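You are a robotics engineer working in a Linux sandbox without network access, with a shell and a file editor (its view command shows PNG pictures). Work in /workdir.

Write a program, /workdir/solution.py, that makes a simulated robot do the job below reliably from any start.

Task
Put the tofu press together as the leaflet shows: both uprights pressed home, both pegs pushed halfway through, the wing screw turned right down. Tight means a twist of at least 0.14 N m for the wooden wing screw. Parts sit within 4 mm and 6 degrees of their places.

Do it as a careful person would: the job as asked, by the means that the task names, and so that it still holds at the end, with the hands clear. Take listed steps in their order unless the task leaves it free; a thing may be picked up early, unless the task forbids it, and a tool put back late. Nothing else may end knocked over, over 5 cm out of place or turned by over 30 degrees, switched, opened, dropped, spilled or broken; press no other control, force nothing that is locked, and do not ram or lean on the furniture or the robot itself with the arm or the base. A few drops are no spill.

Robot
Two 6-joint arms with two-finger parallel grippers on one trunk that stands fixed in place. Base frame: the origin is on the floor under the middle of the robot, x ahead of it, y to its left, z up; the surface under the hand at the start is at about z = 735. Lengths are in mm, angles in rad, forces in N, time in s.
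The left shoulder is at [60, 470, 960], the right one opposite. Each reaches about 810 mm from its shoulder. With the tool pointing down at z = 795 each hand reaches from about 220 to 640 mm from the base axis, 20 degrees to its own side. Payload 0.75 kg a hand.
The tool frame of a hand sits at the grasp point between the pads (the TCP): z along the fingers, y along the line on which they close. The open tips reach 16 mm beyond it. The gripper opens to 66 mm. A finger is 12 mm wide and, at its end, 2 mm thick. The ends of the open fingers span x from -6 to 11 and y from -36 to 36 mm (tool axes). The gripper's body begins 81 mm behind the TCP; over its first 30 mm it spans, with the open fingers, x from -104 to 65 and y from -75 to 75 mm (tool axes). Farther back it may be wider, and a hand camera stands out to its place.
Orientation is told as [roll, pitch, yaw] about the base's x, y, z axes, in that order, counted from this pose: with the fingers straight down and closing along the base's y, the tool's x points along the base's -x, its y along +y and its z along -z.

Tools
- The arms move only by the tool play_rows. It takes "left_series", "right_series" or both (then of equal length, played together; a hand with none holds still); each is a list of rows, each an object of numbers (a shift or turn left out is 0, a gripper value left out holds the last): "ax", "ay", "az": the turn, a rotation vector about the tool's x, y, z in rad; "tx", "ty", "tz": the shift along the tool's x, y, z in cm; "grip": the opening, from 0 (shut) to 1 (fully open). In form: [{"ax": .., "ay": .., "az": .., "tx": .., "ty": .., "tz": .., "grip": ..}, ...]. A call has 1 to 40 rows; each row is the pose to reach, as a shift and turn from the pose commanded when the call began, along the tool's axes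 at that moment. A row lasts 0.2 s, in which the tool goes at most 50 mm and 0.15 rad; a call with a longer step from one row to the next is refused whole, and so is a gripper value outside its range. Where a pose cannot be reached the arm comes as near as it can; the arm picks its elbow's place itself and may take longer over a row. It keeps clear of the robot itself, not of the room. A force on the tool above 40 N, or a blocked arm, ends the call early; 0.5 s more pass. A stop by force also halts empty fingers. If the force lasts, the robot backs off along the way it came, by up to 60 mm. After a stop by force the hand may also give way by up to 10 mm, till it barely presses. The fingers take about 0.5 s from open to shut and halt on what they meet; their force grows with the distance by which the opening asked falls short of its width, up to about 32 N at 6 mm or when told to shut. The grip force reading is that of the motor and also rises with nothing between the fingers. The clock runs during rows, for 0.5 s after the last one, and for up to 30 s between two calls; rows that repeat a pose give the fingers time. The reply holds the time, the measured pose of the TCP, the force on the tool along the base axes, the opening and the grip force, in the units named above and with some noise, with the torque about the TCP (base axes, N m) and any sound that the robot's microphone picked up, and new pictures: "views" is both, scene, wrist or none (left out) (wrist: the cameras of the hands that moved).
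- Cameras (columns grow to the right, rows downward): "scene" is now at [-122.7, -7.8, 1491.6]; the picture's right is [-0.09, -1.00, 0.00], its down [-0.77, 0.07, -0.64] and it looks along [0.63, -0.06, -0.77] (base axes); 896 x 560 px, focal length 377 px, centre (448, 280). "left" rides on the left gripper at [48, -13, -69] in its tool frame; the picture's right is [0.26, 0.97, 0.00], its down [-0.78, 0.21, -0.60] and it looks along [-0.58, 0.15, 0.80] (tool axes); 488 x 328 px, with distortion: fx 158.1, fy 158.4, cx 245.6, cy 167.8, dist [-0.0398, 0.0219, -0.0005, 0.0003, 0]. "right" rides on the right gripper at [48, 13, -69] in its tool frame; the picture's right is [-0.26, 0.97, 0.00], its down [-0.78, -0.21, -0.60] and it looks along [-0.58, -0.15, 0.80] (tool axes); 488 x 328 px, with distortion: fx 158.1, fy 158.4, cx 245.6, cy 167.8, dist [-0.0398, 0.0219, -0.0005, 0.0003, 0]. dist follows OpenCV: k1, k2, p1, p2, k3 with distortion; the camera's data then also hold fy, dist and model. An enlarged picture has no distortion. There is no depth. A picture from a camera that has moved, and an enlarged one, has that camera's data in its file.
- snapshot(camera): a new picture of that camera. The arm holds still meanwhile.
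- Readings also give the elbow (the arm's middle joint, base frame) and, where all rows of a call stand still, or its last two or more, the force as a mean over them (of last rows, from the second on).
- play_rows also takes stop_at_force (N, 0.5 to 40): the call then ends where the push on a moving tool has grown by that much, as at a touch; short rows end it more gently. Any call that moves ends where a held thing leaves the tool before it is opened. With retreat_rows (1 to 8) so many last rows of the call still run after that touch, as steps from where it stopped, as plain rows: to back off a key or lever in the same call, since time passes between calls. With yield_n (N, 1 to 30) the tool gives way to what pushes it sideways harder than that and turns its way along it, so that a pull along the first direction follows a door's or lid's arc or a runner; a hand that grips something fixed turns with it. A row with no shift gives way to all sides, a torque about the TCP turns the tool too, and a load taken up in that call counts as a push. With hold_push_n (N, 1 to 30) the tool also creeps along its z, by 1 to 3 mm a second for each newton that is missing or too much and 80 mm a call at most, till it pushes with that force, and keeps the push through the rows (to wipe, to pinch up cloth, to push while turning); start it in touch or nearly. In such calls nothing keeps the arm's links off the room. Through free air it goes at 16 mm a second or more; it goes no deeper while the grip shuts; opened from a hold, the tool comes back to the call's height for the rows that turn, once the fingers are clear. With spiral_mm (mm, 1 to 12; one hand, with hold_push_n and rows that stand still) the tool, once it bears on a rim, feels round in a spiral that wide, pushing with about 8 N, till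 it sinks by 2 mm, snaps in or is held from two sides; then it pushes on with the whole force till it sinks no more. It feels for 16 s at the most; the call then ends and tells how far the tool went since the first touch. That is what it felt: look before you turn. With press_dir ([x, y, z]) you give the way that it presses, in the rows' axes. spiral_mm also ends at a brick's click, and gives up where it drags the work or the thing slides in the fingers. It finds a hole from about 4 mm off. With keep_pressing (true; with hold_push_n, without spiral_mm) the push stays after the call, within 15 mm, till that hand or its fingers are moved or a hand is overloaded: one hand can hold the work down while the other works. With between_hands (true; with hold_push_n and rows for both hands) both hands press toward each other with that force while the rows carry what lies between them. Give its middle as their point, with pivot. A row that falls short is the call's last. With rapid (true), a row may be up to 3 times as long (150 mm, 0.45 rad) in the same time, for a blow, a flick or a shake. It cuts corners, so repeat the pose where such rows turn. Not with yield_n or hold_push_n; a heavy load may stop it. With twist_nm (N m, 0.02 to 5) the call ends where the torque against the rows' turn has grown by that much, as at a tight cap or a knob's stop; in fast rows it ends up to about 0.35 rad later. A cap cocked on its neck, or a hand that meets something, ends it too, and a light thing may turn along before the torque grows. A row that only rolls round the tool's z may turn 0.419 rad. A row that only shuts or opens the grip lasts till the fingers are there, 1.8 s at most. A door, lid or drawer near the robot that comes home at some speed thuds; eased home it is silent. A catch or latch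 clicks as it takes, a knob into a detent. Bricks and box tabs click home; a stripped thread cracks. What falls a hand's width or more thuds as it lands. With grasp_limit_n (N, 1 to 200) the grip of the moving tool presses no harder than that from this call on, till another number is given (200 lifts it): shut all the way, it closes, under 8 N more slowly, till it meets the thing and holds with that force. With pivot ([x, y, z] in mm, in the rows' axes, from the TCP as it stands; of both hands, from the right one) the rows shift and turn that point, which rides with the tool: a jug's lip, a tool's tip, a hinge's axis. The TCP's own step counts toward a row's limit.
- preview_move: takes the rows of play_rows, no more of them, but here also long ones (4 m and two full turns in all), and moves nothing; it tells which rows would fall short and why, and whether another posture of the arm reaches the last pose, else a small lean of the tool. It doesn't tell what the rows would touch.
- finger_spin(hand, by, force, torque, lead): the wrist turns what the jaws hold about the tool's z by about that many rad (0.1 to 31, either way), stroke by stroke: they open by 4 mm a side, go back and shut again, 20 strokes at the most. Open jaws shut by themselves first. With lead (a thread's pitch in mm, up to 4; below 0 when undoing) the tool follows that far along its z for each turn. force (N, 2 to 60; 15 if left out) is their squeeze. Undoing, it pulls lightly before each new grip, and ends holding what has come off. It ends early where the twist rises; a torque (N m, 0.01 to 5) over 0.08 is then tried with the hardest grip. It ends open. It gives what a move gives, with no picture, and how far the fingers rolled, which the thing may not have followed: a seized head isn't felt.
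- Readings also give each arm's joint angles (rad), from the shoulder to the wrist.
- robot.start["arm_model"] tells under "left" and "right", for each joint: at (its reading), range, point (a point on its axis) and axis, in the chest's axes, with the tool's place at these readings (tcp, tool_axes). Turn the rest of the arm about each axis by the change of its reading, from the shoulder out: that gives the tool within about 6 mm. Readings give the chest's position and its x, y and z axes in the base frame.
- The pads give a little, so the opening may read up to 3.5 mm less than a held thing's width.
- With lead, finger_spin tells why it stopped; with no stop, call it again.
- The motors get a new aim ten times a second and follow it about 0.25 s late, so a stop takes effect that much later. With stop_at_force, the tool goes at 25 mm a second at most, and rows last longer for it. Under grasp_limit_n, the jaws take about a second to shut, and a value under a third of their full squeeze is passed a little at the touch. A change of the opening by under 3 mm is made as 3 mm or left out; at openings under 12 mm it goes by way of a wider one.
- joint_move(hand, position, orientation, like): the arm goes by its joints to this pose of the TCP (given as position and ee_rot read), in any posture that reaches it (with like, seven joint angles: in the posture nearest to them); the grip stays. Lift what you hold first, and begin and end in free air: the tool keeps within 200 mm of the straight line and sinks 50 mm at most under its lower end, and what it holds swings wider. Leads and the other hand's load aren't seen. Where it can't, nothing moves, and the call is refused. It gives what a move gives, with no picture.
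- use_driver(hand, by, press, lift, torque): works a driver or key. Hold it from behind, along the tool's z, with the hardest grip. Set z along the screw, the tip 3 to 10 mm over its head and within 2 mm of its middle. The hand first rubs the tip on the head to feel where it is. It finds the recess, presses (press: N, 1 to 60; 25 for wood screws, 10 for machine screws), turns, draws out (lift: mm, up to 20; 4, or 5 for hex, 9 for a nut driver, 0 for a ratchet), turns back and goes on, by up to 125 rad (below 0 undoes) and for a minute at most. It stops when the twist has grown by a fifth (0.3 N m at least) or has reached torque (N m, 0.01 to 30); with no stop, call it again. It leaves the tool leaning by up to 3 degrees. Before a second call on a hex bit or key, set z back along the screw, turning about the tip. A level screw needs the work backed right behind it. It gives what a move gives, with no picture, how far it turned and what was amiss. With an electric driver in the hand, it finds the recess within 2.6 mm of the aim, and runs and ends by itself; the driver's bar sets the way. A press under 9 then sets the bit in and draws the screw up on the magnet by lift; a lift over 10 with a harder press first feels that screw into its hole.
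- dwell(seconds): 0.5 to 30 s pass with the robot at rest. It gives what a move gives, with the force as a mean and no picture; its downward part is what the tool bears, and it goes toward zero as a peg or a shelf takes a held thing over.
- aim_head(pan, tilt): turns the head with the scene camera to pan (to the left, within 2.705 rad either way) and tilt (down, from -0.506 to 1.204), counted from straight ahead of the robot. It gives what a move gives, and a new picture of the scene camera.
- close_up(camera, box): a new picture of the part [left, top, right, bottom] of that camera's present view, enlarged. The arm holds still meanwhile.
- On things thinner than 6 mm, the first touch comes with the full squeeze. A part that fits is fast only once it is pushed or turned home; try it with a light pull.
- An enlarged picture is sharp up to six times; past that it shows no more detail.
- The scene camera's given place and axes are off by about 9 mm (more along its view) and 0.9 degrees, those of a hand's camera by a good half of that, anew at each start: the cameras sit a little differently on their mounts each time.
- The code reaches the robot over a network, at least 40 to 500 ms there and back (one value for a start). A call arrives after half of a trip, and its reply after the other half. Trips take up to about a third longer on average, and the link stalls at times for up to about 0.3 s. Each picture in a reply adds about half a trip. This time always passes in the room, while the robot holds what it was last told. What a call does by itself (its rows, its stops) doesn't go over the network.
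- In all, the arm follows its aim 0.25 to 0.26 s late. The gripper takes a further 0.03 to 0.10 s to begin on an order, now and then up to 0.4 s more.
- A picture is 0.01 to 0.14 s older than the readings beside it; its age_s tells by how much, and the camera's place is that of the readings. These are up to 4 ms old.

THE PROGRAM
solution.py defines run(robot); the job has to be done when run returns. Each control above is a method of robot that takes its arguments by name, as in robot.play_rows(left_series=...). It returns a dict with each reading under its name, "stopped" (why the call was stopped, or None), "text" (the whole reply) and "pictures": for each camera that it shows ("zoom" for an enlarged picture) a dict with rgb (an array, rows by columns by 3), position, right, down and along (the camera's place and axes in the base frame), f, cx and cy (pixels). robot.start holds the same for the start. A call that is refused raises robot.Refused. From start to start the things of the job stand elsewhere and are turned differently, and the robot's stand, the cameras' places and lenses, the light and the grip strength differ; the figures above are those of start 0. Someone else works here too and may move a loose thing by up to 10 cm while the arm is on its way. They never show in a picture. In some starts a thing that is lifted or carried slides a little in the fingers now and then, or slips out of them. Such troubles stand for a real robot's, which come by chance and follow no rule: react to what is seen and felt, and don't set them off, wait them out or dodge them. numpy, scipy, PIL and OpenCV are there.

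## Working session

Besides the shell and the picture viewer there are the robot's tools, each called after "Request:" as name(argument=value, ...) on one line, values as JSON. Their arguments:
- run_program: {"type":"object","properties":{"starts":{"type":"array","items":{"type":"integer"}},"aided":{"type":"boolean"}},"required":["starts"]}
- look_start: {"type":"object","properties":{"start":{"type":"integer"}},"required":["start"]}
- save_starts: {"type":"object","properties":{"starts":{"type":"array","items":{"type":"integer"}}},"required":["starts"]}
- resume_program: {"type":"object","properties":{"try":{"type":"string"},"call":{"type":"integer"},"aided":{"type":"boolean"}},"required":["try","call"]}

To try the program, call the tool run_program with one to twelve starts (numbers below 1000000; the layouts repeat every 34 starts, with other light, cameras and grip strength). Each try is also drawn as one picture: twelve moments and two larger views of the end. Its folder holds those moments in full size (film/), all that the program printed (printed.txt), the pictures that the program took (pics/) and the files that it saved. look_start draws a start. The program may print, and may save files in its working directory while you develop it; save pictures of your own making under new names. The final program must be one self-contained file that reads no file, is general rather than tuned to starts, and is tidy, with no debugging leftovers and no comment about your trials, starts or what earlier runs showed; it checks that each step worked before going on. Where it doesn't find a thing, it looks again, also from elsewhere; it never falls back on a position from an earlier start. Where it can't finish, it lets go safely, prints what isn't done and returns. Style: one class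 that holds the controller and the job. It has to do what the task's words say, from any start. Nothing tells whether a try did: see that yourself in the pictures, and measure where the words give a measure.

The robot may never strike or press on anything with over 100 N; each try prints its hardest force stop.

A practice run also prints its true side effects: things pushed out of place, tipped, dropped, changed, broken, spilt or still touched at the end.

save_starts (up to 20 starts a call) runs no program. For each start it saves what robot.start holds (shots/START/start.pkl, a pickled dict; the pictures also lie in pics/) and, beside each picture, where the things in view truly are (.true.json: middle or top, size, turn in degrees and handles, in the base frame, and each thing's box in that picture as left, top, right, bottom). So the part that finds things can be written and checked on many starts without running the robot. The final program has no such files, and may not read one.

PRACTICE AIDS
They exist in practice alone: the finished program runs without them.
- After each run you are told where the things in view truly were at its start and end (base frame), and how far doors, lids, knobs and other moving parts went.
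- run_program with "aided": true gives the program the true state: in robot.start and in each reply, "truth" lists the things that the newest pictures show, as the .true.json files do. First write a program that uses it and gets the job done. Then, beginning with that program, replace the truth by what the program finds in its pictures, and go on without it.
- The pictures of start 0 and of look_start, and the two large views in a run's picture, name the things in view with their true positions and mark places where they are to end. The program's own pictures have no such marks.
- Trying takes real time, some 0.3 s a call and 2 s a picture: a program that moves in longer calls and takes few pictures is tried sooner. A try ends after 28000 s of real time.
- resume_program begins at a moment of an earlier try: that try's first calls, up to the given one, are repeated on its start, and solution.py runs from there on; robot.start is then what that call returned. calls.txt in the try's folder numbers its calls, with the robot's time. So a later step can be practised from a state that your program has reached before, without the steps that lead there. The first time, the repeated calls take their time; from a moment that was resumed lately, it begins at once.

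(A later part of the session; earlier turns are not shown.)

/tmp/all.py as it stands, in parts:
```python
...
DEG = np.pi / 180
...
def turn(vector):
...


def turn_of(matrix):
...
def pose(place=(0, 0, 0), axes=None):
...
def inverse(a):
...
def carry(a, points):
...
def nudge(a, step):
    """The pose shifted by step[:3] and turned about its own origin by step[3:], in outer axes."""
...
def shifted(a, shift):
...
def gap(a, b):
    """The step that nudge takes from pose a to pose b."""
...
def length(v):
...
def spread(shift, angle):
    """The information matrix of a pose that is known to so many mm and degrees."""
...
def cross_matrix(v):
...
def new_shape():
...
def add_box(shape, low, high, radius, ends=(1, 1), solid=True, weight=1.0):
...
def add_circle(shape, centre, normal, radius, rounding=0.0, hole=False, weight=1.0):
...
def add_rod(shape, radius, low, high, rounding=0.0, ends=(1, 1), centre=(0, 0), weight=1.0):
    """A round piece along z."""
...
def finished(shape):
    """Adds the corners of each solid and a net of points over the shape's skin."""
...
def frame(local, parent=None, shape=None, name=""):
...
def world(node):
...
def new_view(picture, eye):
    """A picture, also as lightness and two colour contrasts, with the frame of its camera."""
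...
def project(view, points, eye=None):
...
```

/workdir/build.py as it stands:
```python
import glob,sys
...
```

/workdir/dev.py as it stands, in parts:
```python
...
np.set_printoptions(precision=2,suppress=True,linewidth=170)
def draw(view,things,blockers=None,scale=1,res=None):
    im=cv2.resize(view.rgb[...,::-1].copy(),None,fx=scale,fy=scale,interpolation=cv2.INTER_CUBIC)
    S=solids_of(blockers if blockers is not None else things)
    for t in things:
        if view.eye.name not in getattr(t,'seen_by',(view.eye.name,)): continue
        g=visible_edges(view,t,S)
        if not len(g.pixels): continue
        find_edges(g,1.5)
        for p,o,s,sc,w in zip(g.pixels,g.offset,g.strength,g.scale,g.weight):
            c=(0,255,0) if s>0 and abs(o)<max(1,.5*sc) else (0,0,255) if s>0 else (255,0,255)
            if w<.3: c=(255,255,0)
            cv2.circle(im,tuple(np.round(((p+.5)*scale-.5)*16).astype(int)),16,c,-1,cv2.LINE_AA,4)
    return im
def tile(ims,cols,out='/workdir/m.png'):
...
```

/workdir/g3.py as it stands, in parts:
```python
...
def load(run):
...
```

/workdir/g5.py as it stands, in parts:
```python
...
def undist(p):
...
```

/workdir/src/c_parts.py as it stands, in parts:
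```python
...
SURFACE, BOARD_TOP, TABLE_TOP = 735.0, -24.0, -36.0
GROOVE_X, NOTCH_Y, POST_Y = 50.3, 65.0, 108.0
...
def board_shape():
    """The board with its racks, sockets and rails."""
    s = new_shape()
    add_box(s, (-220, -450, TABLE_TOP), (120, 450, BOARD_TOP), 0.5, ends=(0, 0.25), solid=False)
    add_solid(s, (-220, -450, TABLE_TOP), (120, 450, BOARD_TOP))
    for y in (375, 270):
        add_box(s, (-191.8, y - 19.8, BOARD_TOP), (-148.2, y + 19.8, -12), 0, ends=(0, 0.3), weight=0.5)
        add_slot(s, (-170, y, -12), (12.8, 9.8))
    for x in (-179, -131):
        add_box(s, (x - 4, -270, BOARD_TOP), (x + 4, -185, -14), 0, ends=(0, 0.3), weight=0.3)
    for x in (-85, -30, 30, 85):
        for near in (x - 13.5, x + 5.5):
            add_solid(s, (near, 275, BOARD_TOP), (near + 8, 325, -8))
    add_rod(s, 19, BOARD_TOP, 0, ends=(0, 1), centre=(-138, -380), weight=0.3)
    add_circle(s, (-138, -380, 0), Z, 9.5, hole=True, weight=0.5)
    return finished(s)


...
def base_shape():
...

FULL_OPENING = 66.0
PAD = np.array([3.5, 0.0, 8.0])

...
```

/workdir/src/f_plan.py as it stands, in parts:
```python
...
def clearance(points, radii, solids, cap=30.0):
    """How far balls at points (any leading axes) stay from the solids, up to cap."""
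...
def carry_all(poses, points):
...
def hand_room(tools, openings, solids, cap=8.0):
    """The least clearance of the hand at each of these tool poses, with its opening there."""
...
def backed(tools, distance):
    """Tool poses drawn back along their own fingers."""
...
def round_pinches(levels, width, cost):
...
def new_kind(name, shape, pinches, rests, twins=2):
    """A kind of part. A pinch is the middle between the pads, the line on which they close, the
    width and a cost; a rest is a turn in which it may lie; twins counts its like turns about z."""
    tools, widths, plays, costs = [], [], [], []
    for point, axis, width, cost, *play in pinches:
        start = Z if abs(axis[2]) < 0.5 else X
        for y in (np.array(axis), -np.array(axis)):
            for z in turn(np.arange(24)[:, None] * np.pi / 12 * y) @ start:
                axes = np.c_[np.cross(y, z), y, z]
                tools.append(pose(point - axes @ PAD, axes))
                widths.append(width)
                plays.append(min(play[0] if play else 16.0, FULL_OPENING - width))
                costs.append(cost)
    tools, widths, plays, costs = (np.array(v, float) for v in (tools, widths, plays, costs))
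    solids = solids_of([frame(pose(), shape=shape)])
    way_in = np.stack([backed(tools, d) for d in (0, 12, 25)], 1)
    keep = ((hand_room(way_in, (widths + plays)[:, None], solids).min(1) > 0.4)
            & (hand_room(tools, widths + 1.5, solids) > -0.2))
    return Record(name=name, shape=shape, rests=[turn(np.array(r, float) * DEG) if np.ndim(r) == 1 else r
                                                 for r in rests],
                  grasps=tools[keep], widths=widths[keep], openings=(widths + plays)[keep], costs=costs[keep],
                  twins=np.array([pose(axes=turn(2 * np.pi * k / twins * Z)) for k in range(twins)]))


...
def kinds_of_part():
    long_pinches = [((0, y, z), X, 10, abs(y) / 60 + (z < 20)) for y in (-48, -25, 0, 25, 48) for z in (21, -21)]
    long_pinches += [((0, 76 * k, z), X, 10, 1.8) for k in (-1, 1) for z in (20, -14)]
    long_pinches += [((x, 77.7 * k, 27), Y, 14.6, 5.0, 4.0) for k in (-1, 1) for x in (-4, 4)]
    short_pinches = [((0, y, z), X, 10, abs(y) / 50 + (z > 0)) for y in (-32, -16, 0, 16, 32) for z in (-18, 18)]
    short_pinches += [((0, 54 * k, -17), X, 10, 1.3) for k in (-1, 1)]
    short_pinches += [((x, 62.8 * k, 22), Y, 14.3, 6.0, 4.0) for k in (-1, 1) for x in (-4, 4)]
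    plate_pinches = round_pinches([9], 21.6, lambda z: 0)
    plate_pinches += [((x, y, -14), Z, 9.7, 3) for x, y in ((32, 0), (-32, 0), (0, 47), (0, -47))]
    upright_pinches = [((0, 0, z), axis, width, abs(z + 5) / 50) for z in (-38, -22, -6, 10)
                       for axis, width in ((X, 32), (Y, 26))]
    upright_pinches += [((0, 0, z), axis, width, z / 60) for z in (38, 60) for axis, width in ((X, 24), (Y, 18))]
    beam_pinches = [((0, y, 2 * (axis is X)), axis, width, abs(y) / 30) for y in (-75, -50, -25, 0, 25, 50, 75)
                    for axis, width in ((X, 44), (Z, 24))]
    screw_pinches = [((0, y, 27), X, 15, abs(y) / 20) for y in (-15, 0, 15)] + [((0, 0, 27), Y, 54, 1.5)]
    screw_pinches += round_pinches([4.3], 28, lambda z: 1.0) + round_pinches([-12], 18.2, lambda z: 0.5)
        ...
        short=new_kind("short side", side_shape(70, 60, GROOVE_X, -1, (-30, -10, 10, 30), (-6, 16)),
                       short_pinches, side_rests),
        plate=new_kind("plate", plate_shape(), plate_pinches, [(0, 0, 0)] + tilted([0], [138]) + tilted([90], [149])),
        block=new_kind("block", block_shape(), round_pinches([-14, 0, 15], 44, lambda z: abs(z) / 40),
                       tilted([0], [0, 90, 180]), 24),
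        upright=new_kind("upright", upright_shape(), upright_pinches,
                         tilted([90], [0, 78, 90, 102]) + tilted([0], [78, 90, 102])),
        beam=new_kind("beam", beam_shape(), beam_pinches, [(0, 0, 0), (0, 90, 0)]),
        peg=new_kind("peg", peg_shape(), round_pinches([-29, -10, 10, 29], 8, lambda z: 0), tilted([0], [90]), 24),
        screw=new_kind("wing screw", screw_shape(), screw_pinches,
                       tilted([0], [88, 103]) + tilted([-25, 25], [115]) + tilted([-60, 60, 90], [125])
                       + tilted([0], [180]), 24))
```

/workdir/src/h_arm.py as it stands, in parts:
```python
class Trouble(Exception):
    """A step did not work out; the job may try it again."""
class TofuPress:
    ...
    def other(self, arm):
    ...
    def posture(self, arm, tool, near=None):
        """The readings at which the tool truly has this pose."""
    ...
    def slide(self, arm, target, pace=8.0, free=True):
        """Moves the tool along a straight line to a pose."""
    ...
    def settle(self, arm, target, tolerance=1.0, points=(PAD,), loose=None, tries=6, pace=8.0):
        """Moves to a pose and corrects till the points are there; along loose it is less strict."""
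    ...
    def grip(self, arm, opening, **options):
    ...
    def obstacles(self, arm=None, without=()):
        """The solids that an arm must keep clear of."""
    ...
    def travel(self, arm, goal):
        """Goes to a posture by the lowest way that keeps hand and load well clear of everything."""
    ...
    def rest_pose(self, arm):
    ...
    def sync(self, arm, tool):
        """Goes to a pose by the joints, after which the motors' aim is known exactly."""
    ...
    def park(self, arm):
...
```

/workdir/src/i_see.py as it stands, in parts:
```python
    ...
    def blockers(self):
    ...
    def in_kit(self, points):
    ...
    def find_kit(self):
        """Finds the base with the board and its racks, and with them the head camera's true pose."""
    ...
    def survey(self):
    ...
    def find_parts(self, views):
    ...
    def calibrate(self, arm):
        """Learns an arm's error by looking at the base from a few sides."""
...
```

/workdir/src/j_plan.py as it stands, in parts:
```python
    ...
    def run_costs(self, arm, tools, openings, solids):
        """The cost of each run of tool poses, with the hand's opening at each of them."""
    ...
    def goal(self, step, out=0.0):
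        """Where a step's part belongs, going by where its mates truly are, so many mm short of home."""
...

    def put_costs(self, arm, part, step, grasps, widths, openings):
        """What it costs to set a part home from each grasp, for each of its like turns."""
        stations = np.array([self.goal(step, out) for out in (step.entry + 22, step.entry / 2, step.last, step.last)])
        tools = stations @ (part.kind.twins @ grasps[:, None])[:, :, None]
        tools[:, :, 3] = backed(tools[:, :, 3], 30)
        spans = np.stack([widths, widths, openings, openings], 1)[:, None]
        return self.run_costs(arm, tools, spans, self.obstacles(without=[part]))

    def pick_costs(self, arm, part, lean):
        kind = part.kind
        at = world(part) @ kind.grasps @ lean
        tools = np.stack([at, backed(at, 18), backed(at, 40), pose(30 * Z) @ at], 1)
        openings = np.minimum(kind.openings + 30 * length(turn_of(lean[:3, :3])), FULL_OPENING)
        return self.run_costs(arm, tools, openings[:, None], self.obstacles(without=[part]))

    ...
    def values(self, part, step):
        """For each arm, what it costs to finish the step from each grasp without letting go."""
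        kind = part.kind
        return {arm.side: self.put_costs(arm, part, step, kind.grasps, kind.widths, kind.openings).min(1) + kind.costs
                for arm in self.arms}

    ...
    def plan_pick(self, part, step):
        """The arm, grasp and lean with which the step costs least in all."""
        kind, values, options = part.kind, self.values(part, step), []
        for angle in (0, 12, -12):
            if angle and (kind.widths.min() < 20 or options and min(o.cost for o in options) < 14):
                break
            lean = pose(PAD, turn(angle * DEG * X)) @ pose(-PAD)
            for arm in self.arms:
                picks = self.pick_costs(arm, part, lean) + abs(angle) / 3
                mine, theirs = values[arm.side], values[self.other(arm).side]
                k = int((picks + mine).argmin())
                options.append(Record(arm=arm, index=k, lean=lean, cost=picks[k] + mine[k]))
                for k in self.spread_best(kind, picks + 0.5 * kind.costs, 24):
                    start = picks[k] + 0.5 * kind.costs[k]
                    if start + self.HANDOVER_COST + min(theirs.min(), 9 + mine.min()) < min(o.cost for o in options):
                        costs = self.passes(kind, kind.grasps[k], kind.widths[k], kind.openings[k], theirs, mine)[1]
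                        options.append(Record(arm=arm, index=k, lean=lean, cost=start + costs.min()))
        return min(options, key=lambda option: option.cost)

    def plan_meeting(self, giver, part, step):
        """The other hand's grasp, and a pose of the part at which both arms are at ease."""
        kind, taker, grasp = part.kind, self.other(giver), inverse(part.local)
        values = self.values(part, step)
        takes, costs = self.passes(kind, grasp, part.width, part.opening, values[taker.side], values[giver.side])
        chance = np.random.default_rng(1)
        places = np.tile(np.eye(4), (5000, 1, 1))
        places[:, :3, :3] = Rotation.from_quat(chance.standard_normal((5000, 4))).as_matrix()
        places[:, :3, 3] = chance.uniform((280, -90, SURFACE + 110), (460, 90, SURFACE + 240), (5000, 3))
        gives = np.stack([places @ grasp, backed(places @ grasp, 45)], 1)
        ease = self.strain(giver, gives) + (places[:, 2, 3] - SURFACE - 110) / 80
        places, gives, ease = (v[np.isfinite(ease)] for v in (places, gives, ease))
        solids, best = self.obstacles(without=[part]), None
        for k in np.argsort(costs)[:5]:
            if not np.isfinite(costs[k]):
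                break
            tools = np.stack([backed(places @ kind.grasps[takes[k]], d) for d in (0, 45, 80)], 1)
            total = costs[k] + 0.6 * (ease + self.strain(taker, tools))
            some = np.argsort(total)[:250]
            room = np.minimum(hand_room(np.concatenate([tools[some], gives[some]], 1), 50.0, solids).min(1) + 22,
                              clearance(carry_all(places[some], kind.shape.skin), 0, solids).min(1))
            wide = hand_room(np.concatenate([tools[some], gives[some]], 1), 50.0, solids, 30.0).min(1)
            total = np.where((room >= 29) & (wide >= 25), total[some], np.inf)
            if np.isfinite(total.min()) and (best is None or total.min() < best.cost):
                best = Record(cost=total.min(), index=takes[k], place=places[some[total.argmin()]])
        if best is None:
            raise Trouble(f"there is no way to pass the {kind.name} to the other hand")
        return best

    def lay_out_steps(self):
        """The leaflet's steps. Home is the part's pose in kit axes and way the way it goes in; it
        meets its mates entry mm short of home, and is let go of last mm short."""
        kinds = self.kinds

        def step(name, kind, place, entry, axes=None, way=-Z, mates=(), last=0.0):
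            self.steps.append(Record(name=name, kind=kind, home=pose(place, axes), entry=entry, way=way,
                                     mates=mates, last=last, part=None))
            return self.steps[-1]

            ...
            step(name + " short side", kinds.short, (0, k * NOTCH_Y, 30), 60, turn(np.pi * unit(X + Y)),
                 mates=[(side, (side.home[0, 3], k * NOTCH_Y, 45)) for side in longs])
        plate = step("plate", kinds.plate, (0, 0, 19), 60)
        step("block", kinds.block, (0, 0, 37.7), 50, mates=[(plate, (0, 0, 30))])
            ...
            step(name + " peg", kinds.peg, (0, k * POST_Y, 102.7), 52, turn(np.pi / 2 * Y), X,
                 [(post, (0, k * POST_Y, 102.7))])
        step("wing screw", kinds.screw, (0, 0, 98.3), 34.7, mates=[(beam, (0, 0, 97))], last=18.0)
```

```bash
s=''.join(open(f).read() for f in sorted(glob.glob('/workdir/src/[a-j]_*.py'))+sorted(glob.glob('/workdir/src/[l-m]_*.py')))
if len(sys.argv)>1: s+='\n\n'+open('/workdir/harness.py').read()+'\n'+open(sys.argv[1]).read()
open('/workdir/solution.py','w').write(s)
E
mv src/k0.py k0.py; sed -i "s#/workdir/src'#/workdir'#; s#insert(0,'src')#insert(0,'.')#" an3.py
python3 - <<'E'
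s=open('/workdir/dev.py').read()
s=s.replace("for f in sorted(glob.glob('/workdir/src/[a-g]_*.py')): exec(compile(open(f).read(),f,'exec'))","""_src=''.join(open(f).read() for f in sorted(glob.glob('/workdir/src/[a-m]_*.py')));open('/tmp/all.py','w').write(_src)
exec(compile(_src,'/tmp/all.py','exec'))""")
open('/workdir/dev.py','w').write(s)
E
cat > offplan.py <<'E'
exec(open('/workdir/dev.py').read())
def truth(s):
    th=[]
    for c in ['scene','left','right']:
        for t in json.load(open(f'/workdir/shots/{s}/pics/000_{c}.true.json'))['things']:
            if not any(u['name']==t['name'] and u['centre']==t['centre'] for u in th): th.append(t)
    return th
_K=kinds_of_part();kinds_of_part=lambda:_K
def setup(s):
    st=pickle.load(open(f'/workdir/shots/{s}/start.pkl','rb'));c=TofuPress(Record(start=st));th=truth(s)
    b=[t for t in th if t['name']=='long mould side'];B=[max(t['centre'][0] for t in b)-85,b[0]['centre'][1]-300,771]
    c.base=frame(pose(B),shape=base_shape());c.board=frame(pose(),c.base,board_shape());c.table=frame(pose(),c.base,table_shape());k=c.kinds
    stowed = [(k.long, pose((x, 300, 9))) for x in (30, 85)]+[(k.short, pose((x, 300, 6), turn(np.pi*X))) for x in (-30, -85)]+[(k.peg, pose((-155, y, -10), turn(np.pi / 2 * Y))) for y in (-200, -255)]
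    c.parts=[c.new_part(a,c.base.local@p) for a,p in stowed]
    N={'press upright':k.upright,'pressing plate':k.plate,'pressure block':k.block,'press beam':k.beam,'wooden wing screw':k.screw}
    for t in th:
        if t['name'] in N:
            R=turn((t['yaw']+90)*DEG*Z)
            if t['tilt']: R=R@turn(t['tilt']*DEG*Y)
            if t['name']=='press upright' and t['tilt']: R=turn(t['yaw']*DEG*Z)@turn(t['tilt']*DEG*Y)@turn(np.pi/2*Z)
            c.parts.append(c.new_part(N[t['name']],pose(t['centre'],R)))
    for a in c.arms: a.q=backward(a,c.rest_pose(a))[0];c.pose_arm(a)
    c.lay_out_steps();return c,B
if __name__=='__main__':
  for s in map(int,sys.argv[1:]):
    c,B=setup(s);t0=time.time();o=f'{s} {B[:2]}'
    for st in c.steps:
        ps=[p for p in c.parts if p.kind is st.kind and not p.step]
        if not ps: o+=' ?';continue
        plans=[(c.plan_pick(p,st),p) for p in ps];pl,p=min(plans,key=lambda a:a[0].cost)
        k=p.kind;g=k.grasps[pl.index];v=c.values(p,st)[pl.arm.side][pl.index]
        tilt=np.arccos(-(world(p)@g)[2,2])/DEG
        o+=f" | {st.name[:9]} {pl.arm.side[0]}{pl.cost:.0f} w{k.widths[pl.index]:.0f} t{tilt:.0f}"+('L' if abs(pl.lean[1,2])>.01 else '')
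        if np.isfinite(pl.cost) and v+1>pl.cost:
            l0=p.local;p.local=inverse(g);p.parent=pl.arm.tool;p.width=k.widths[pl.index];p.opening=k.openings[pl.index]
            try:
                m=c.plan_meeting(pl.arm,p,st);o+=f" H{m.cost:.0f} w{k.widths[m.index]:.0f}"+('' if np.isfinite(c.values(p,st)[c.other(pl.arm).side][m.index]) else ' BRIDGE')
            except Trouble: o+=' NOMEET'
            p.parent=None
        p.local=c.goal(st);p.twin=st.home;p.step=st;st.part=p
    print(o,round(time.time()-t0),flush=True)
E
python3 offplan.py 0 1 7 10 12 15 18
```

```text
0 [540.0, -80.0] | far long  l9 w10 t45 H10 w10 | near long l4 w10 t45 | left shor l10 w10 t45 H9 w10 | right sho l9 w10 t60 H9 w10 | plate r3 w22 t15 NOMEET | block r2 w44 t30 H15 w44 BRIDGE | left upri l2 w32 t45 H10 w24 | right upr l8 w24 t25 H8 w32 | beam r4 w44 t30 | left peg r10 w8 t15 H10 w8 | right peg linf w8 t90 | wing scre r3 w28 t13 H12 w54 32
1 [540.0, 20.0] | far long  l5 w10 t45 H13 w15 | near long l3 w10 t30 | left shor l2 w10 t30 NOMEET | right sho l9 w10 t45 H9 w10 | plate linf w22 t75 | block r4 w44 t45 H16 w44 BRIDGE | left upri l3 w32 t30 | right upr l9 w24 t45 H8 w32 | beam r6 w44 t45 | left peg r10 w8 t0 H10 w8 | right peg linf w8 t90 | wing scre r3 w28 t13 H10 w15 21
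7 [590.0, -30.0] | far long  l14 w10 t30 H14 w15 | near long l8 w15 t30 | left shor l4 w10 t45 NOMEET | right sho l9 w10 t45 H9 w10 | plate linf w22 t75 | block r4 w44 t45 | left upri l3 w24 t20 H15 w32 BRIDGE | right upr l9 w32 t0 H9 w18 | beam linf w44 t180 | left peg r10 w8 t0 H10 w8 | right peg linf w8 t90 | wing scre r5 w28 t13 19
10 [590.0, -80.0] | far long  l14 w10 t30 H13 w15 | near long l9 w15 t45 | left shor linf w10 t0 | right sho l9 w10 t45 H9 w10 | plate linf w22 t75 | block r3 w44 t45 H15 w44 BRIDGE | left upri l9 w24 t30 | right upr l8 w32 t0 H9 w18 | beam r12 w44 t30 | left peg r11 w8 t0 H10 w8 | right peg linf w8 t90 | wing scre r3 w28 t13 H15 w18 BRIDGE 31
12 [590.0, 20.0] | far long  l17 w10 t30 H16 w15 | near long l9 w15 t30 | left shor l3 w10 t45 NOMEET | right sho linf w10 t0 | plate linf w22 t75 | block r8 w44 t45 H20 w44 BRIDGE | left upri l2 w18 t75 H15 w32 BRIDGE | right upr l9 w32 t45 H9 w18 | beam r17 w44 t15L H11 w44 | left peg r10 w8 t0 H10 w8 | right peg linf w8 t90 | wing scre r5 w28 t13 H12 w54 16
15 [440.0, -30.0] | far long  l2 w10 t60 H9 w10 | near long l2 w10 t30 H9 w10 | left shor l2 w10 t30 H15 w10 BRIDGE | right sho l8 w10 t45 H8 w10 | plate r2 w22 t15 NOMEET | block r2 w44 t30 H14 w44 BRIDGE | left upri l1 w32 t30 H11 w24 | right upr l4 w24 t30 H8 w32 | beam r2 w44 t30 | left peg r10 w8 t15 H10 w8 | right peg linf w8 t90 | wing scre r3 w28 t13 18
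18 [490.0, -30.0] | far long  l3 w10 t60 H9 w10 | near long l2 w10 t45 H9 w10 | left shor l2 w10 t30 H15 w10 BRIDGE | right sho l8 w10 t60 H9 w10 | plate r3 w22 t15 | block r2 w44 t30 H15 w44 BRIDGE | left upri l5 w32 t45 | right upr l8 w24 t30 H8 w32 | beam r2 w44 t30 | left peg r10 w8 t15 H10 w8 | right peg linf w8 t90 | wing scre r3 w28 t32 17
```

```bash
cd /workdir; python3 - <<'E'
s=open('src/j_plan.py').read()
a=s.index("    def put_costs(");b=s.index("    def pick_costs(")
s=s[:a]+'''    def put_costs(self, arm, part, step, grasps, widths):
        """What it costs to set a part in from each grasp, for each of its like turns and for each
        distance short of home at which it may be let go of."""
        costs, spans = [], widths[:, None, None] + np.array([0, 0, RELEASE, RELEASE])
        solids = self.obstacles(without=[part])
        for last in step.lasts:
            outs = (step.entry + 22, max(step.entry / 2, last), last, last)
            tools = np.array([self.goal(step, out) for out in outs]) @ (part.kind.twins @ grasps[:, None])[:, :, None]
            tools[:, :, 3] = backed(tools[:, :, 3], 30)
            costs.append(self.run_costs(arm, tools, spans, solids) + 0.3 * (last - step.lasts[0]))
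        return np.stack(costs, -1)

'''+s[b:]
s=s.replace("kind.grasps, kind.widths, kind.openings).min(1) + kind.costs","kind.grasps, kind.widths).min((1, 2)) + kind.costs")
s=s.replace("lean = pose(PAD, turn(angle * DEG * X)) @ pose(-PAD)","lean = pose(PAD - abs(angle) / 3 * Z, turn(angle * DEG * X)) @ pose(-PAD)")
s=s.replace("lean=lean, cost=picks[k] + mine[k]))","lean=lean, cost=picks[k] + mine[k], direct=True))").replace("cost=start + costs.min()))","cost=start + costs.min(), direct=False))")
s=s.replace("mates=(), last=0.0)","mates=(), lasts=(0,))").replace("mates=mates, last=last,","mates=mates, lasts=lasts,")
s=s.replace("45)) for side in longs])","45)) for side in longs], lasts=(0, 9, 18))")
s=s.replace("(0, 0, 19), 60)","(0, 0, 19), 60, lasts=(0, 6, 12))")
s=s.replace("[(post, (0, k * POST_Y, 102.7))])","[(post, (0, k * POST_Y, 102.7))], (0, 12, 22))").replace("last=18.0","lasts=(18,)")
s=s.replace("is let go of last mm short","may be let go of at any of lasts")
s=s.replace("""            room = np.minimum(hand_room(np.concatenate([tools[some], gives[some]], 1), 50.0, solids).min(1) + 22,
                              clearance(carry_all(places[some], kind.shape.skin), 0, solids).min(1))
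            wide = hand_room(np.concatenate([tools[some], gives[some]], 1), 50.0, solids, 30.0).min(1)
            total = np.where((room >= 29) & (wide >= 25), total[some], np.inf)
""","""            room = np.minimum(hand_room(np.concatenate([tools[some], gives[some]], 1), 50.0, solids, 30.0).min(1),
                              clearance(carry_all(places[some], kind.shape.skin), 0, solids).min(1))
            total = np.where(room >= 27, total[some], np.inf)
""")
open('src/j_plan.py','w').write(s)
s=open('src/f_plan.py').read()
s=s.replace("round_pinches([9], 21.6, lambda z: 0)","round_pinches([9, 13], 21.6, lambda z: (z - 9) / 5)")
s=s.replace("    short_pinches += [((0, 54 * k, -17), X, 10, 1.3) for k in (-1, 1)]\n","    short_pinches += [((0, y, -23), X, 10, 0.7 + abs(y) / 50) for y in (-58, -28, -14, 0, 14, 28, 58)]\n")
s=s.replace("round_pinches([-29, -10, 10, 29], 8, lambda z: 0)","round_pinches([-29, -12, 12, 29], 8, lambda z: 0)")
open('src/f_plan.py','w').write(s)
s=open('src/c_parts.py').read()
s=s.replace("FULL_OPENING = 66.0\n","FULL_OPENING, RELEASE = 66.0, 7.0\n")
open('src/c_parts.py','w').write(s)
E
sed -i 's/if np.isfinite(pl.cost) and v+1>pl.cost:/if not pl.direct:/' offplan.py
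(python3 offplan.py 0 1 7 10 > /tmp/o1 &  python3 offplan.py 12 21 29 25 > /tmp/o2; wait); cat /tmp/o1 /tmp/o2
python3 - <<'E'
exec(open('/workdir/g3.py').read().split("if __name__")[0])
V,eye,th,parts=load('007_start18');v=V[-1];K=th[0].local
ims=[draw(v,[th[1]]+th[-2:],th,1.5)[100:740,100:1300]]
tile(ims,1)
E
```

```text
0 [540.0, -80.0] | far long  l9 w10 t45 H10 w10 | near long l4 w10 t45 | left shor l6 w10 t45 | right sho l8 w10 t60 H8 w10 | plate r3 w22 t15 | block r2 w44 t30 | left upri l2 w32 t45 | right upr l8 w24 t25 H8 w32 | beam r4 w44 t30 | left peg r11 w8 t15 | right peg r10 w8 t0 | wing scre r3 w28 t13 19
1 [540.0, 20.0] | far long  l5 w10 t45 | near long l3 w10 t30 | left shor l2 w10 t30 | right sho l9 w10 t45 H9 w10 | plate r10 w22 t30 | block r3 w44 t45 | left upri l3 w32 t30 | right upr l9 w24 t45 H8 w32 | beam r6 w44 t45 | left peg r11 w8 t0 H10 w8 | right peg r10 w8 t15 | wing scre r3 w28 t13 23
7 [590.0, -30.0] | far long  l14 w10 t30 H14 w15 | near long l8 w15 t30 | left shor l4 w10 t45 | right sho l9 w10 t45 H9 w10 | plate r11 w22 t30 | block r4 w44 t45 | left upri l3 w24 t20 | right upr l9 w32 t0 H9 w18 | beam r20 w44 t15L H14 w44 | left peg r11 w8 t0 H10 w8 | right peg r10 w8 t15 | wing scre r5 w28 t13 17
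10 [590.0, -80.0] | far long  l14 w10 t30 H13 w15 | near long l9 w15 t45 | left shor l11 w10 t60 | right sho l9 w10 t45 H8 w10 | plate r7 w22 t30 | block r3 w44 t45 | left upri l9 w24 t30 | right upr l8 w32 t0 H9 w18 | beam r12 w44 t30 | left peg r11 w8 t15 | right peg r10 w8 t0 | wing scre r3 w28 t13 15
12 [590.0, 20.0] | far long  l17 w10 t30 H16 w15 | near long l9 w15 t30 | left shor l3 w10 t45 | right sho l11 w10 t30 H11 w10 | plate linf w22 t75 | block r6 w44 t45 | left upri l2 w18 t75 | right upr l9 w32 t45 H9 w18 | beam r17 w44 t30L H11 w44 | left peg r11 w8 t0 H10 w8 | right peg r10 w8 t15 | wing scre r5 w28 t13 19
21 [440.0, 70.0] | far long  l2 w10 t45 | near long l1 w10 t15 | left shor l2 w10 t30 | right sho l2 w10 t30 | plate r4 w22 t30 | block r3 w44 t30 | left upri l2 w32 t15 | right upr l8 w24 t30 H8 w32 | beam r3 w44 t45 | left peg r10 w8 t15 H9 w8 | right peg r10 w8 t0 | wing scre r4 w28 t13 18
29 [540.0, -80.0] | far long  l9 w10 t45 H10 w10 | near long l4 w10 t45 | left shor l6 w10 t45 | right sho l9 w10 t60 H9 w10 | plate r3 w22 t30 | block r2 w44 t30 | left upri l3 w32 t30 | right upr l8 w32 t32 H8 w26 | beam r4 w44 t30 | left peg r11 w8 t15 | right peg r10 w8 t0 | wing scre r3 w28 t36 12
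25 [490.0, 70.0] | far long  l2 w10 t45 | near long l2 w10 t30 | left shor l2 w10 t30 | right sho l2 w10 t45 | plate r9 w22 t45 | block r4 w44 t45 | left upri l2 w32 t22 | right upr l8 w32 t30 H9 w26 | beam r4 w44 t45 | left peg r10 w8 t15 H10 w8 | right peg r10 w8 t15 ? 32
[ 1.71  2.45 -0.18 -0.21 -0.1   0.29] [np.float64(0.89), np.float64(0.67), np.float64(0.84), np.float64(0.79), np.float64(0.86), np.float64(0.85), np.float64(0.83), np.float64(0.82)]
```

View /workdir/m.png

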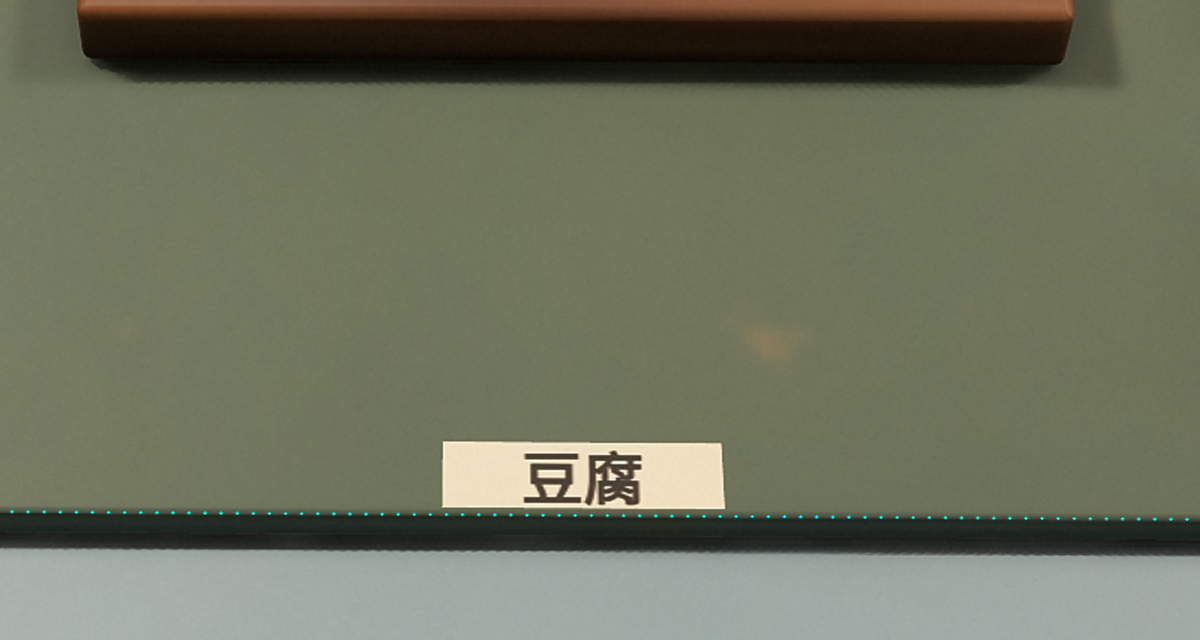

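```bash
cd /workdir; python3 - <<'E'
exec(open('/workdir/g3.py').read().split("if __name__")[0])
V,eye,th,parts=load('008_start1');K=th[0].local
v=min(V[1:],key=lambda v:length(project(v,carry(K,[-140,-300,-10]))[0]-v.size/2))
im=draw(v,[th[1]]+th[-2:],th,2.2);p=(project(v,carry(K,[-150,-300,-10]))[0]*2.2).astype(int)
tile([im[max(p[1]-300,0):p[1]+300,max(p[0]-750,0):p[0]+700]],1)
E
```

```text
[ 12.99   5.63 -12.74   0.13   0.54   0.67] [np.float64(0.89), np.float64(0.68), np.float64(0.82), np.float64(0.81), np.float64(0.86), np.float64(0.86), np.float64(0.84), np.float64(0.83)]
```

View /workdir/m.png

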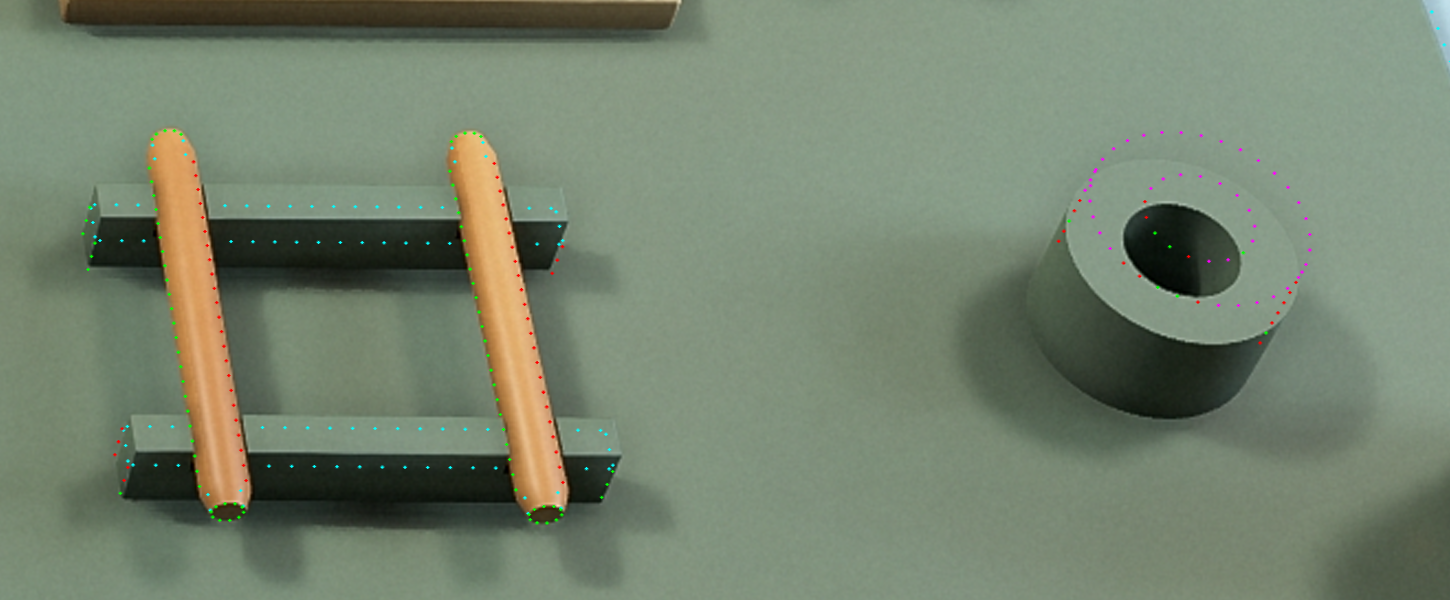

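```bash
cd /workdir; cat > g10.py <<'E'
from g5 import *
run='008_start1';V,eye,th,parts=load(run);K=th[0].local
B,T,log=pickle.load(open(f'runs/{run}/log.pkl','rb'));out=pickle.load(open(f'cal_{run}.pkl','rb'))
pics=[r['pictures'][k] for k,r in log if k in('left','right')]
W=[(new_view(undist(p),frame(o['cam'],name='w')),o) for p,o in zip(pics,out) if o['share']>.6]
def go(make,p0,steps,c):
    ws=[]
    for v,o in W:
        px,d=project(v,carry(K,c))
        if 0<d<330 and (px>60).all() and px[0]<670 and px[1]<250: ws.append(v)
    vs=ws[:8]+V[1:];p=np.array(p0,float)
    def cost(p,w):
        n=frame(K,shape=make(*p));r=fit(vs,[n],th[2:]+parts+[n],[],(w*2,))
        return sum((g.weight*np.where(g.strength>0,1-np.exp(-(g.miss/g.scale/w)**2),1)).sum() for g in r.groups)/sum(g.weight.sum() for g in r.groups)
    for w,sc in((3,2),(1.5,1),(1,.5),(.8,.25)):
        best=cost(p,w)
        for rep in range(2):
          for i in range(len(p)):
            for d in(1,-1):
                while True:
                    q=p.copy();q[i]+=d*steps[i]*sc;cc=cost(q,w)
                    if cc<best-.001: p,best=q,cc
                    else: break
    print(len(ws),p,best)
def ring(x,y,t,R,r):
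    s=new_shape();add_rod(s,R,-24,t,ends=(.5,1),centre=(x,y));add_circle(s,(x,y,t),Z,r,hole=True);return finished(s)
go(ring,[-142,-380,-3,19,9.5],[1,1,1,.5,.5],[-140,-380,0])
def rails(a,b,t,w,y0,y1):
    s=new_shape()
    for x in(a,b): add_box(s,(x-w,y0,-24),(x+w,y1,t),0,ends=(.5,1))
    return finished(s)
go(rails,[-179,-131,-11,4,-270,-185],[1,1,1,.5,1,1],[-155,-230,-10])
def rack(w,t,y,g):
    s=new_shape()
    for x in(-85,-30,30,85):
        for k in(-1,1): add_box(s,(x+min(k*g,k*(g+w)),300-y,-24),(x+max(k*g,k*(g+w)),300+y,t),0,ends=(.5,1))
    return finished(s)
go(rack,[8,-8,25,5.5],[1,1,1,.5],[-60,300,-10])
E
python3 g10.py
```

```text
[ 12.99   5.63 -12.74   0.13   0.54   0.67] [np.float64(0.89), np.float64(0.68), np.float64(0.82), np.float64(0.81), np.float64(0.86), np.float64(0.86), np.float64(0.84), np.float64(0.83)]
8 [-145.5  -375.      0.5    19.88    9.75] 0.3674224097243325
30 [-180.   -130.     -8.75    3.88 -270.   -185.25] 0.34768293697792
21 [ 8.   -6.5  24.75  5.38] 0.4996582777861743
```

```bash
cd /workdir; python3 - <<'E'
s=open('src/c_parts.py').read()
s=s.replace("""for x in (-179, -131):
        add_box(s, (x - 4, -270, BOARD_TOP), (x + 4, -185, -14), 0, ends=(0, 0.3), weight=0.3)""","""for x in (-180, -130):
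        add_box(s, (x - 4, -270, BOARD_TOP), (x + 4, -185, -9), 0, ends=(0, 1), weight=0.5)""")
s=s.replace("(near + 8, 325, -8)","(near + 8, 325, -6)")
s=s.replace("add_rod(s, 19, BOARD_TOP, 0, ends=(0, 1), centre=(-138, -380), weight=0.3)","add_rod(s, 20, BOARD_TOP, 0, ends=(0, 1), centre=(-145, -375), weight=0.3)").replace("add_circle(s, (-138, -380, 0), Z, 9.5,","add_circle(s, (-145, -375, 0), Z, 9.8,")
open('src/c_parts.py','w').write(s)
s=open('src/f_plan.py').read()
s=s.replace("np.arange(24)[:, None] * np.pi / 12 * y","np.arange(36)[:, None] * np.pi / 18 * y").replace("[-29, -12, 12, 29]","[-30, -9, 9, 30]")
open('src/f_plan.py','w').write(s)
s=open('src/j_plan.py').read()
s=s.replace("(0, 12, 22))","(0, 26))").replace("lasts=(0, 6, 12))","lasts=(0, 6, 12, 20))")
open('src/j_plan.py','w').write(s)
E
cat > src/l_job.py <<'E'

    # ------------------------------------------------------------ taking and passing

    def outline(self, part, near=None, reach=70.0):
        """A part's skin in the base frame, or what of it lies within reach of a point."""
        points = carry(world(part), part.shape.skin)
        if near is None:
            return points
        distances = np.linalg.norm(points - near, axis=1)
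        return points[distances < max(reach, distances.min() + 10)]

    def close_on(self, arm, part, index, lean=np.eye(4), giver=None):
        """Brings the hand to a grasp by sight and shuts it."""
        kind, arms = part.kind, [arm] + [giver] * bool(giver)
        grasp = kind.grasps[index] @ lean
        self.grip(arm, kind.openings[index] + 30 * length(turn_of(lean[:3, :3])))
        self.travel(arm, self.posture(arm, backed(world(part) @ grasp, 45)))
        for back in (22, 0):
            pad = carry(world(part) @ grasp, PAD)
            seen = self.look(arms, [part] * (not giver), self.outline(part, pad, 100))
            if seen.share(part) < 0.45:
                raise Trouble(f"the {kind.name} is not where it was")
            self.settle(arm, backed(world(part) @ grasp, back), 2.0 if back else 1.0, tries=2 if back else 4)
        lying = inverse(arm.tool.local) @ world(part)
        self.grip(arm, 0)
        if abs(arm.opening - kind.widths[index] + 1.5) > 4.5:
            self.grip(arm, kind.openings[index])
            self.slide(arm, backed(arm.tool.local, 45))
            raise Trouble(f"the fingers missed the {kind.name}")
        meant = pose(-PAD) @ inverse(kind.grasps[index])
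        off = gap(np.eye(4), pose(-PAD) @ lying @ inverse(meant)) * [1, 0, 1, 0, 1, 0]
        part.local, part.parent = pose(PAD) @ nudge(np.eye(4), off) @ meant, arm.tool
        part.width, part.opening, arm.held = kind.widths[index], kind.openings[index], part
        self.loosen(part, 1.2, 2.5)

    def loosen(self, part, shift, angle):
        """Doubts where a part sits between the pads: it may have slid, or swung about them."""
        lever = np.eye(6)
        lever[:3, 3:] = -cross_matrix(part.local[:3, 3] - PAD)
        sizes = np.r_[shift, 0.7, shift, np.array([1.5, angle, 1.5]) * DEG]
        part.doubt = lever @ np.diag(sizes ** 2) @ lever.T

    def let_go(self, arm, opening):
        part, arm.held = arm.held, None
        if part.parent is arm.tool:
            part.local, part.parent = world(part), None
            part.doubt = np.linalg.inv(spread(1.5, 1.5))
        self.grip(arm, opening)
        self.slide(arm, backed(arm.tool.local, 45), 10.0)

    def pick(self, part, plan):
        arm = plan.arm
        self.close_on(arm, part, plan.index, plan.lean)
        self.slide(arm, shifted(arm.tool.local, 32 * Z))

    def pass_on(self, giver, part, step):
        taker, meeting = self.other(giver), self.plan_meeting(giver, part, step)
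        self.travel(giver, self.posture(giver, meeting.place @ inverse(part.local)))
        opening = part.opening
        self.close_on(taker, part, meeting.index, giver=giver)
        self.let_go(giver, opening)
        self.park(giver)

    def fetch(self, step):
        """Gets a part for this step into a hand that can set it in."""
        options = [(self.plan_pick(part, step), part) for part in self.parts if part.kind is step.kind and not part.step]
        plan, part = min(options, key=lambda option: option[0].cost)
        if not np.isfinite(plan.cost):
            raise Trouble(f"there is no way to take the {step.kind.name}")
        arm = plan.arm
        self.park(self.other(arm))
        self.pick(part, plan)
        if not plan.direct:
            self.pass_on(arm, part, step)
            arm = self.other(arm)
        return arm, part

    def plan_put(self, arm, part, step):
        costs = self.put_costs(arm, part, step, inverse(part.local)[None], np.array([part.width]))[0]
        twin, last = np.unravel_index(costs.argmin(), costs.shape)
        return Record(cost=costs.min(), twin=part.kind.twins[twin], last=step.lasts[last])

    def prepare(self):
        for arm in self.arms:
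            self.sync(arm, self.rest_pose(arm))
        self.find_parts(self.find_kit())
        self.lay_out_steps()
        for arm in self.arms:
            self.calibrate(arm)
            self.park(arm)
E
cat > harness.py <<'E'
import pickle,os,time,sys,traceback
np.set_printoptions(precision=2,suppress=True,linewidth=200)
_d=open('/workdir/dev.py').read();exec(_d[_d.index('def draw'):])
U=np.array([1,1,1,57.3,57.3,57.3])
class Counted:
    def __init__(s,r,n=0): s.r=r;s.n=n;s.start=r.start;s.Refused=r.Refused;s.t=0
    def __getattr__(s,k):
        f=getattr(s.r,k)
        def g(**a):
            o=f(**a);s.n+=1;s.t=o.get('time_s',s.t);s.last=o
            if o.get('stopped'): print('   STOPPED',s.n,k,o['stopped'])
            return o
        return g
class Dev(TofuPress):
    quiet=False
    def look(s,arms,parts,points,**k):
        nodes=[a.tool for a in arms]+list(parts)+[a.held for a in arms if a.held];before=[n.local.copy() for n in nodes]
        r=super().look(arms,parts,points,**k)
        th=[s.base,s.board]+[p for p in s.parts if p.step or any(p is n for n in nodes)]
        os.makedirs('looks',exist_ok=True)
        tile([draw(v,th,s.blockers(),560/v.size[1]) for v in r.views],len(r.views),f'looks/{s.robot.n:04d}.jpg')
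        print(f'  look {s.robot.n} base {r.share(s.base):.2f}',*[f"{n.name or 'tool'} {gap(b,n.local)*U}"+(f' {r.share(n):.2f}' if n.name else '') for n,b in zip(nodes,before)])
        return r
    def follow(s,arm,postures,*a,**k):
        q0=arm.q.copy();b=arm.bias.copy();r=super().follow(arm,postures,*a,**k)
        s.log.append((arm.side,q0,np.array(postures),arm.q.copy(),arm.aim.copy(),b,a,k));return r
    def save(s,name=''):
        d={k:v for k,v in vars(s).items() if k!='robot'}
        pickle.dump((s.robot.n,d),open(f'ck_{s.robot.n}.pkl','wb'));print(f'== checkpoint {s.robot.n} {name} t={s.robot.t} real={time.time()-T0:.0f}')
    def show(s,name,views,things=None):
        tile([draw(v,things or [s.base,s.board]+s.parts,s.blockers()) for v in views],2,name+'.jpg')
def begin(robot,ck=None):
    global T0;T0=time.time()
    if ck is None:
        c=Dev(Counted(robot));c.log=[];return c
    n,d=pickle.load(open('/workdir/runs/'+ck,'rb'));c=Dev.__new__(Dev);vars(c).update(d);c.robot=Counted(robot,n)
    fresh=kinds_of_part()
    for k,v in vars(c.kinds).items(): vars(v).update(vars(getattr(fresh,k)))
    for p in c.parts: p.shape=p.kind.shape
    c.base.shape=base_shape();c.board.shape=board_shape()
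    old=c.steps;c.steps=[];c.lay_out_steps()
    for a,b in zip(old,c.steps):
        b.part=a.part
        if a.part: a.part.step=b
    return c
E
cat > x1.py <<'E'
def run(robot):
    c=begin(robot)
    c.prepare();c.save('prepared');c.show('found',c.survey())
    print('base',c.base.local[:3,3],turn_of(c.base.local[:3,:3])*57.3)
    for p in c.parts: print(p.name,p.local[:3,3],p.local[:3,2],getattr(p,'merit',0))
    for a in c.arms: print(a.side,a.eye.local[:3,3],a.error[:6]*57.3,a.error[6:9])
    st=c.steps[0];arm,part=c.fetch(st);c.save('fetched');print(arm.opening)
    put=c.plan_put(arm,part,st);print(put.cost,put.last)
    at=lambda out:c.goal(st,out)@put.twin@inverse(part.local)
    pts=c.in_kit([(50,-85,0),(50,85,0),(50,0,70)])
    c.travel(arm,c.posture(arm,at(28)));c.look([arm],[],pts)
    c.settle(arm,at(14));c.look([arm],[],pts);c.save('hover')
E
python3 build.py x1.py
```

```text
(no output)
```

Request:
run_program(starts=[18])

```text
start 18: the program ran to its end; ended at 151 s after 57 calls; force stops 0; side effects: tp long2 is still touched; picture: runs/011_start18/film.png
truly, at the start (base frame, mm): long mould side middle [575.0, 270.0, 780.0], turned -90.0 degrees; short mould side middle [460.0, 270.0, 777.0], turned -90.0 degrees; locking peg middle [335.0, -230.0, 761.0], turned -90.0 degrees; long mould side middle [520.0, 270.0, 780.0], turned -90.0 degrees; short mould side middle [405.0, 270.0, 777.0], turned -90.0 degrees; locking peg middle [335.0, -285.0, 761.0], turned -90.0 degrees; pressing plate middle [455.0, -275.0, 766.0], turned -90.0 degrees; pressure block middle [393.0, -377.0, 775.0], turned 17.0 degrees; press beam middle [568.0, -335.0, 759.0], turned -90.0 degrees; press upright middle [359.0, 400.0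, 760.0], turned 174.0 degrees; press upright middle [274.0, 309.0, 760.0], turned 170.0 degrees; wooden wing screw middle [485.0, -479.0, 762.0], turned -24.0 degrees; tofu press board middle [440.0, -30.0, 753.0], turned -90.0 degrees; tofu press base middle [490.0, -30.0, 759.0], turned -90.0 degrees; tofu press leaflet middle [749.0, -16.0, 868.0], turned -92.0 degrees
truly, at the end (base frame, mm): long mould side middle [575.0, 270.0, 780.0], turned -90.0 degrees; short mould side middle [460.0, 270.0, 777.0], turned -90.0 degrees; locking peg middle [335.0, -230.0, 761.0], turned -90.0 degrees; long mould side middle [539.0, -29.0, 811.0], turned -90.0 degrees; short mould side middle [405.0, 270.0, 777.0], turned -90.0 degrees; locking peg middle [335.0, -285.0, 761.0], turned -90.0 degrees; pressing plate middle [455.0, -275.0, 766.0], turned -90.0 degrees; pressure block middle [393.0, -377.0, 775.0], turned 17.0 degrees; press beam middle [568.0, -335.0, 759.0], turned -90.0 degrees; press upright middle [359.0, 400.0, 760.0], turned 175.0 degrees; press upright middle [274.0, 309.0, 760.0], turned 170.0 degrees; wooden wing screw middle [485.0, -479.0, 762.0], turned -24.0 degrees; tofu press base middle [490.0, -30.0, 759.0], turned -90.0 degrees; tofu press board middle [440.0, -30.0, 753.0], turned -90.0 degrees; tofu press leaflet middle [749.0, -16.0, 868.0], turned -92.0 degrees; tea cloth middle [713.0, 405.0, 754.0], its own corners [[748.0, 460.0, 736.0], [735.0, 341.0, 736.0], [698.0, 419.0, 776.0], [701.0, 518.0, 736.0]], 24% lying open
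  look 17 base 0.84 tool [-0.55  2.96 -4.07  0.68  2.31  1.81]
  look 19 base 0.88 tool [ 0.02 -0.37  1.11  0.05  0.12 -0.18]
  look 21 base 0.87 tool [ 0.05 -0.06  0.42  0.01  0.11  0.17]
  look 28 base 0.81 tool [-3.18 -3.65 -2.26 -0.61 -1.89  2.85]
  look 30 base 0.85 tool [ 0.43 -0.96  1.07 -0.28  0.35 -0.09]
  look 32 base 0.88 tool [0.19 0.81 1.62 0.07 0.17 0.21]
== checkpoint 34 prepared t=110.7 real=149
base [487.96 -35.07 771.  ] [ 0.    0.   -0.24]
long side [519.23 264.8  780.  ] [ 0. -0.  1.] 0
long side [574.23 264.57 780.  ] [ 0. -0.  1.] 0
short side [459.23 265.05 777.  ] [-0.  0. -1.] 0
short side [404.23 265.29 777.  ] [-0.  0. -1.] 0
peg [ 332.12 -234.41  761.  ] [ 1. -0. -0.] 0
peg [ 331.89 -289.41  761.  ] [ 1. -0. -0.] 0
beam [ 564.63 -340.54  759.15] [-0. -0.  1.] 0.7462484431927173
plate [ 451.48 -279.84  766.51] [-0.01  0.    1.  ] 0.9137831729140414
upright [273.47 305.31 759.49] [-0.94  0.35 -0.  ] 0.7456277942427662
upright [359.79 392.19 765.92] [-0.99  0.01  0.11] 0.7101656845195247
block [ 389.44 -381.88  774.49] [ 0.01 -0.01  1.  ] 0.8673086414164645
wing screw [ 482.9  -481.86  762.88] [-0.45 -0.75 -0.48] 0.6538282331637069
left [ 47.12 -12.19 -70.69] [-0.46  0.11  0.06  1.1   1.96  1.2 ] [ 3.6  -2.81 -0.35]
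right [ 47.02  12.74 -65.79] [ 0.06 -0.5   0.64 -0.97 -0.76 -2.67] [-4.33 -1.37 -1.79]
  look 40 base 0.63 tool [ 3.55 -1.24 -0.03 -0.11  0.3  -0.31] long side [ 0.4   0.39  0.08  0.03 -0.19 -0.09] 0.79
  look 43 base 0.48 tool [ 0.24 -0.2  -0.38  0.1   0.07  0.  ] long side [ 0.09  0.01 -0.05 -0.07  0.01 -0.08] 0.83
== checkpoint 46 fetched t=130.2 real=174
9.2
1.6924047732007244 0
  look 50 base 0.89 tool [ 0.98 -0.02  1.07 -0.55 -0.25 -0.15] long side [ 2.57  0.27  1.47 -0.38  0.8   0.36] 0.90
  look 57 base 0.90 tool [-0.46  0.6  -0.3  -0.03  0.14  0.06] long side [ 0.27  0.04  0.06  0.08  0.13 -0.11] 0.87
== checkpoint 57 hover t=150.2 real=202
```

```bash
cd /workdir; cat > v.py <<'E'
import sys,cv2,numpy as np,glob
run=glob.glob('/workdir/runs/'+sys.argv[1]+'*')[0];ims=[]
for a in sys.argv[2:]:
    f=f'{run}/looks/{int(a):04d}.jpg' if a.isdigit() else glob.glob(f'{run}/{a}*')[0];i=cv2.imread(f);s=min(1,1600/i.shape[1]);ims.append(cv2.resize(i,None,fx=s,fy=s,interpolation=cv2.INTER_AREA))
w=max(i.shape[1] for i in ims);cv2.imwrite('/workdir/m.png',np.vstack([cv2.copyMakeBorder(i,0,2,0,w-i.shape[1],0) for i in ims]))
E
python3 v.py 011 found 43 57; cat runs/011_start18/calls.txt | sed -n '1,3p;55,60p' | cut -c1-200
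```

```text
1 3.9 s joint_move
2 6.4 s joint_move
3 7.6 s aim_head
55 150.2 s play_rows
56 150.4 s close_up
57 150.7 s close_up
```

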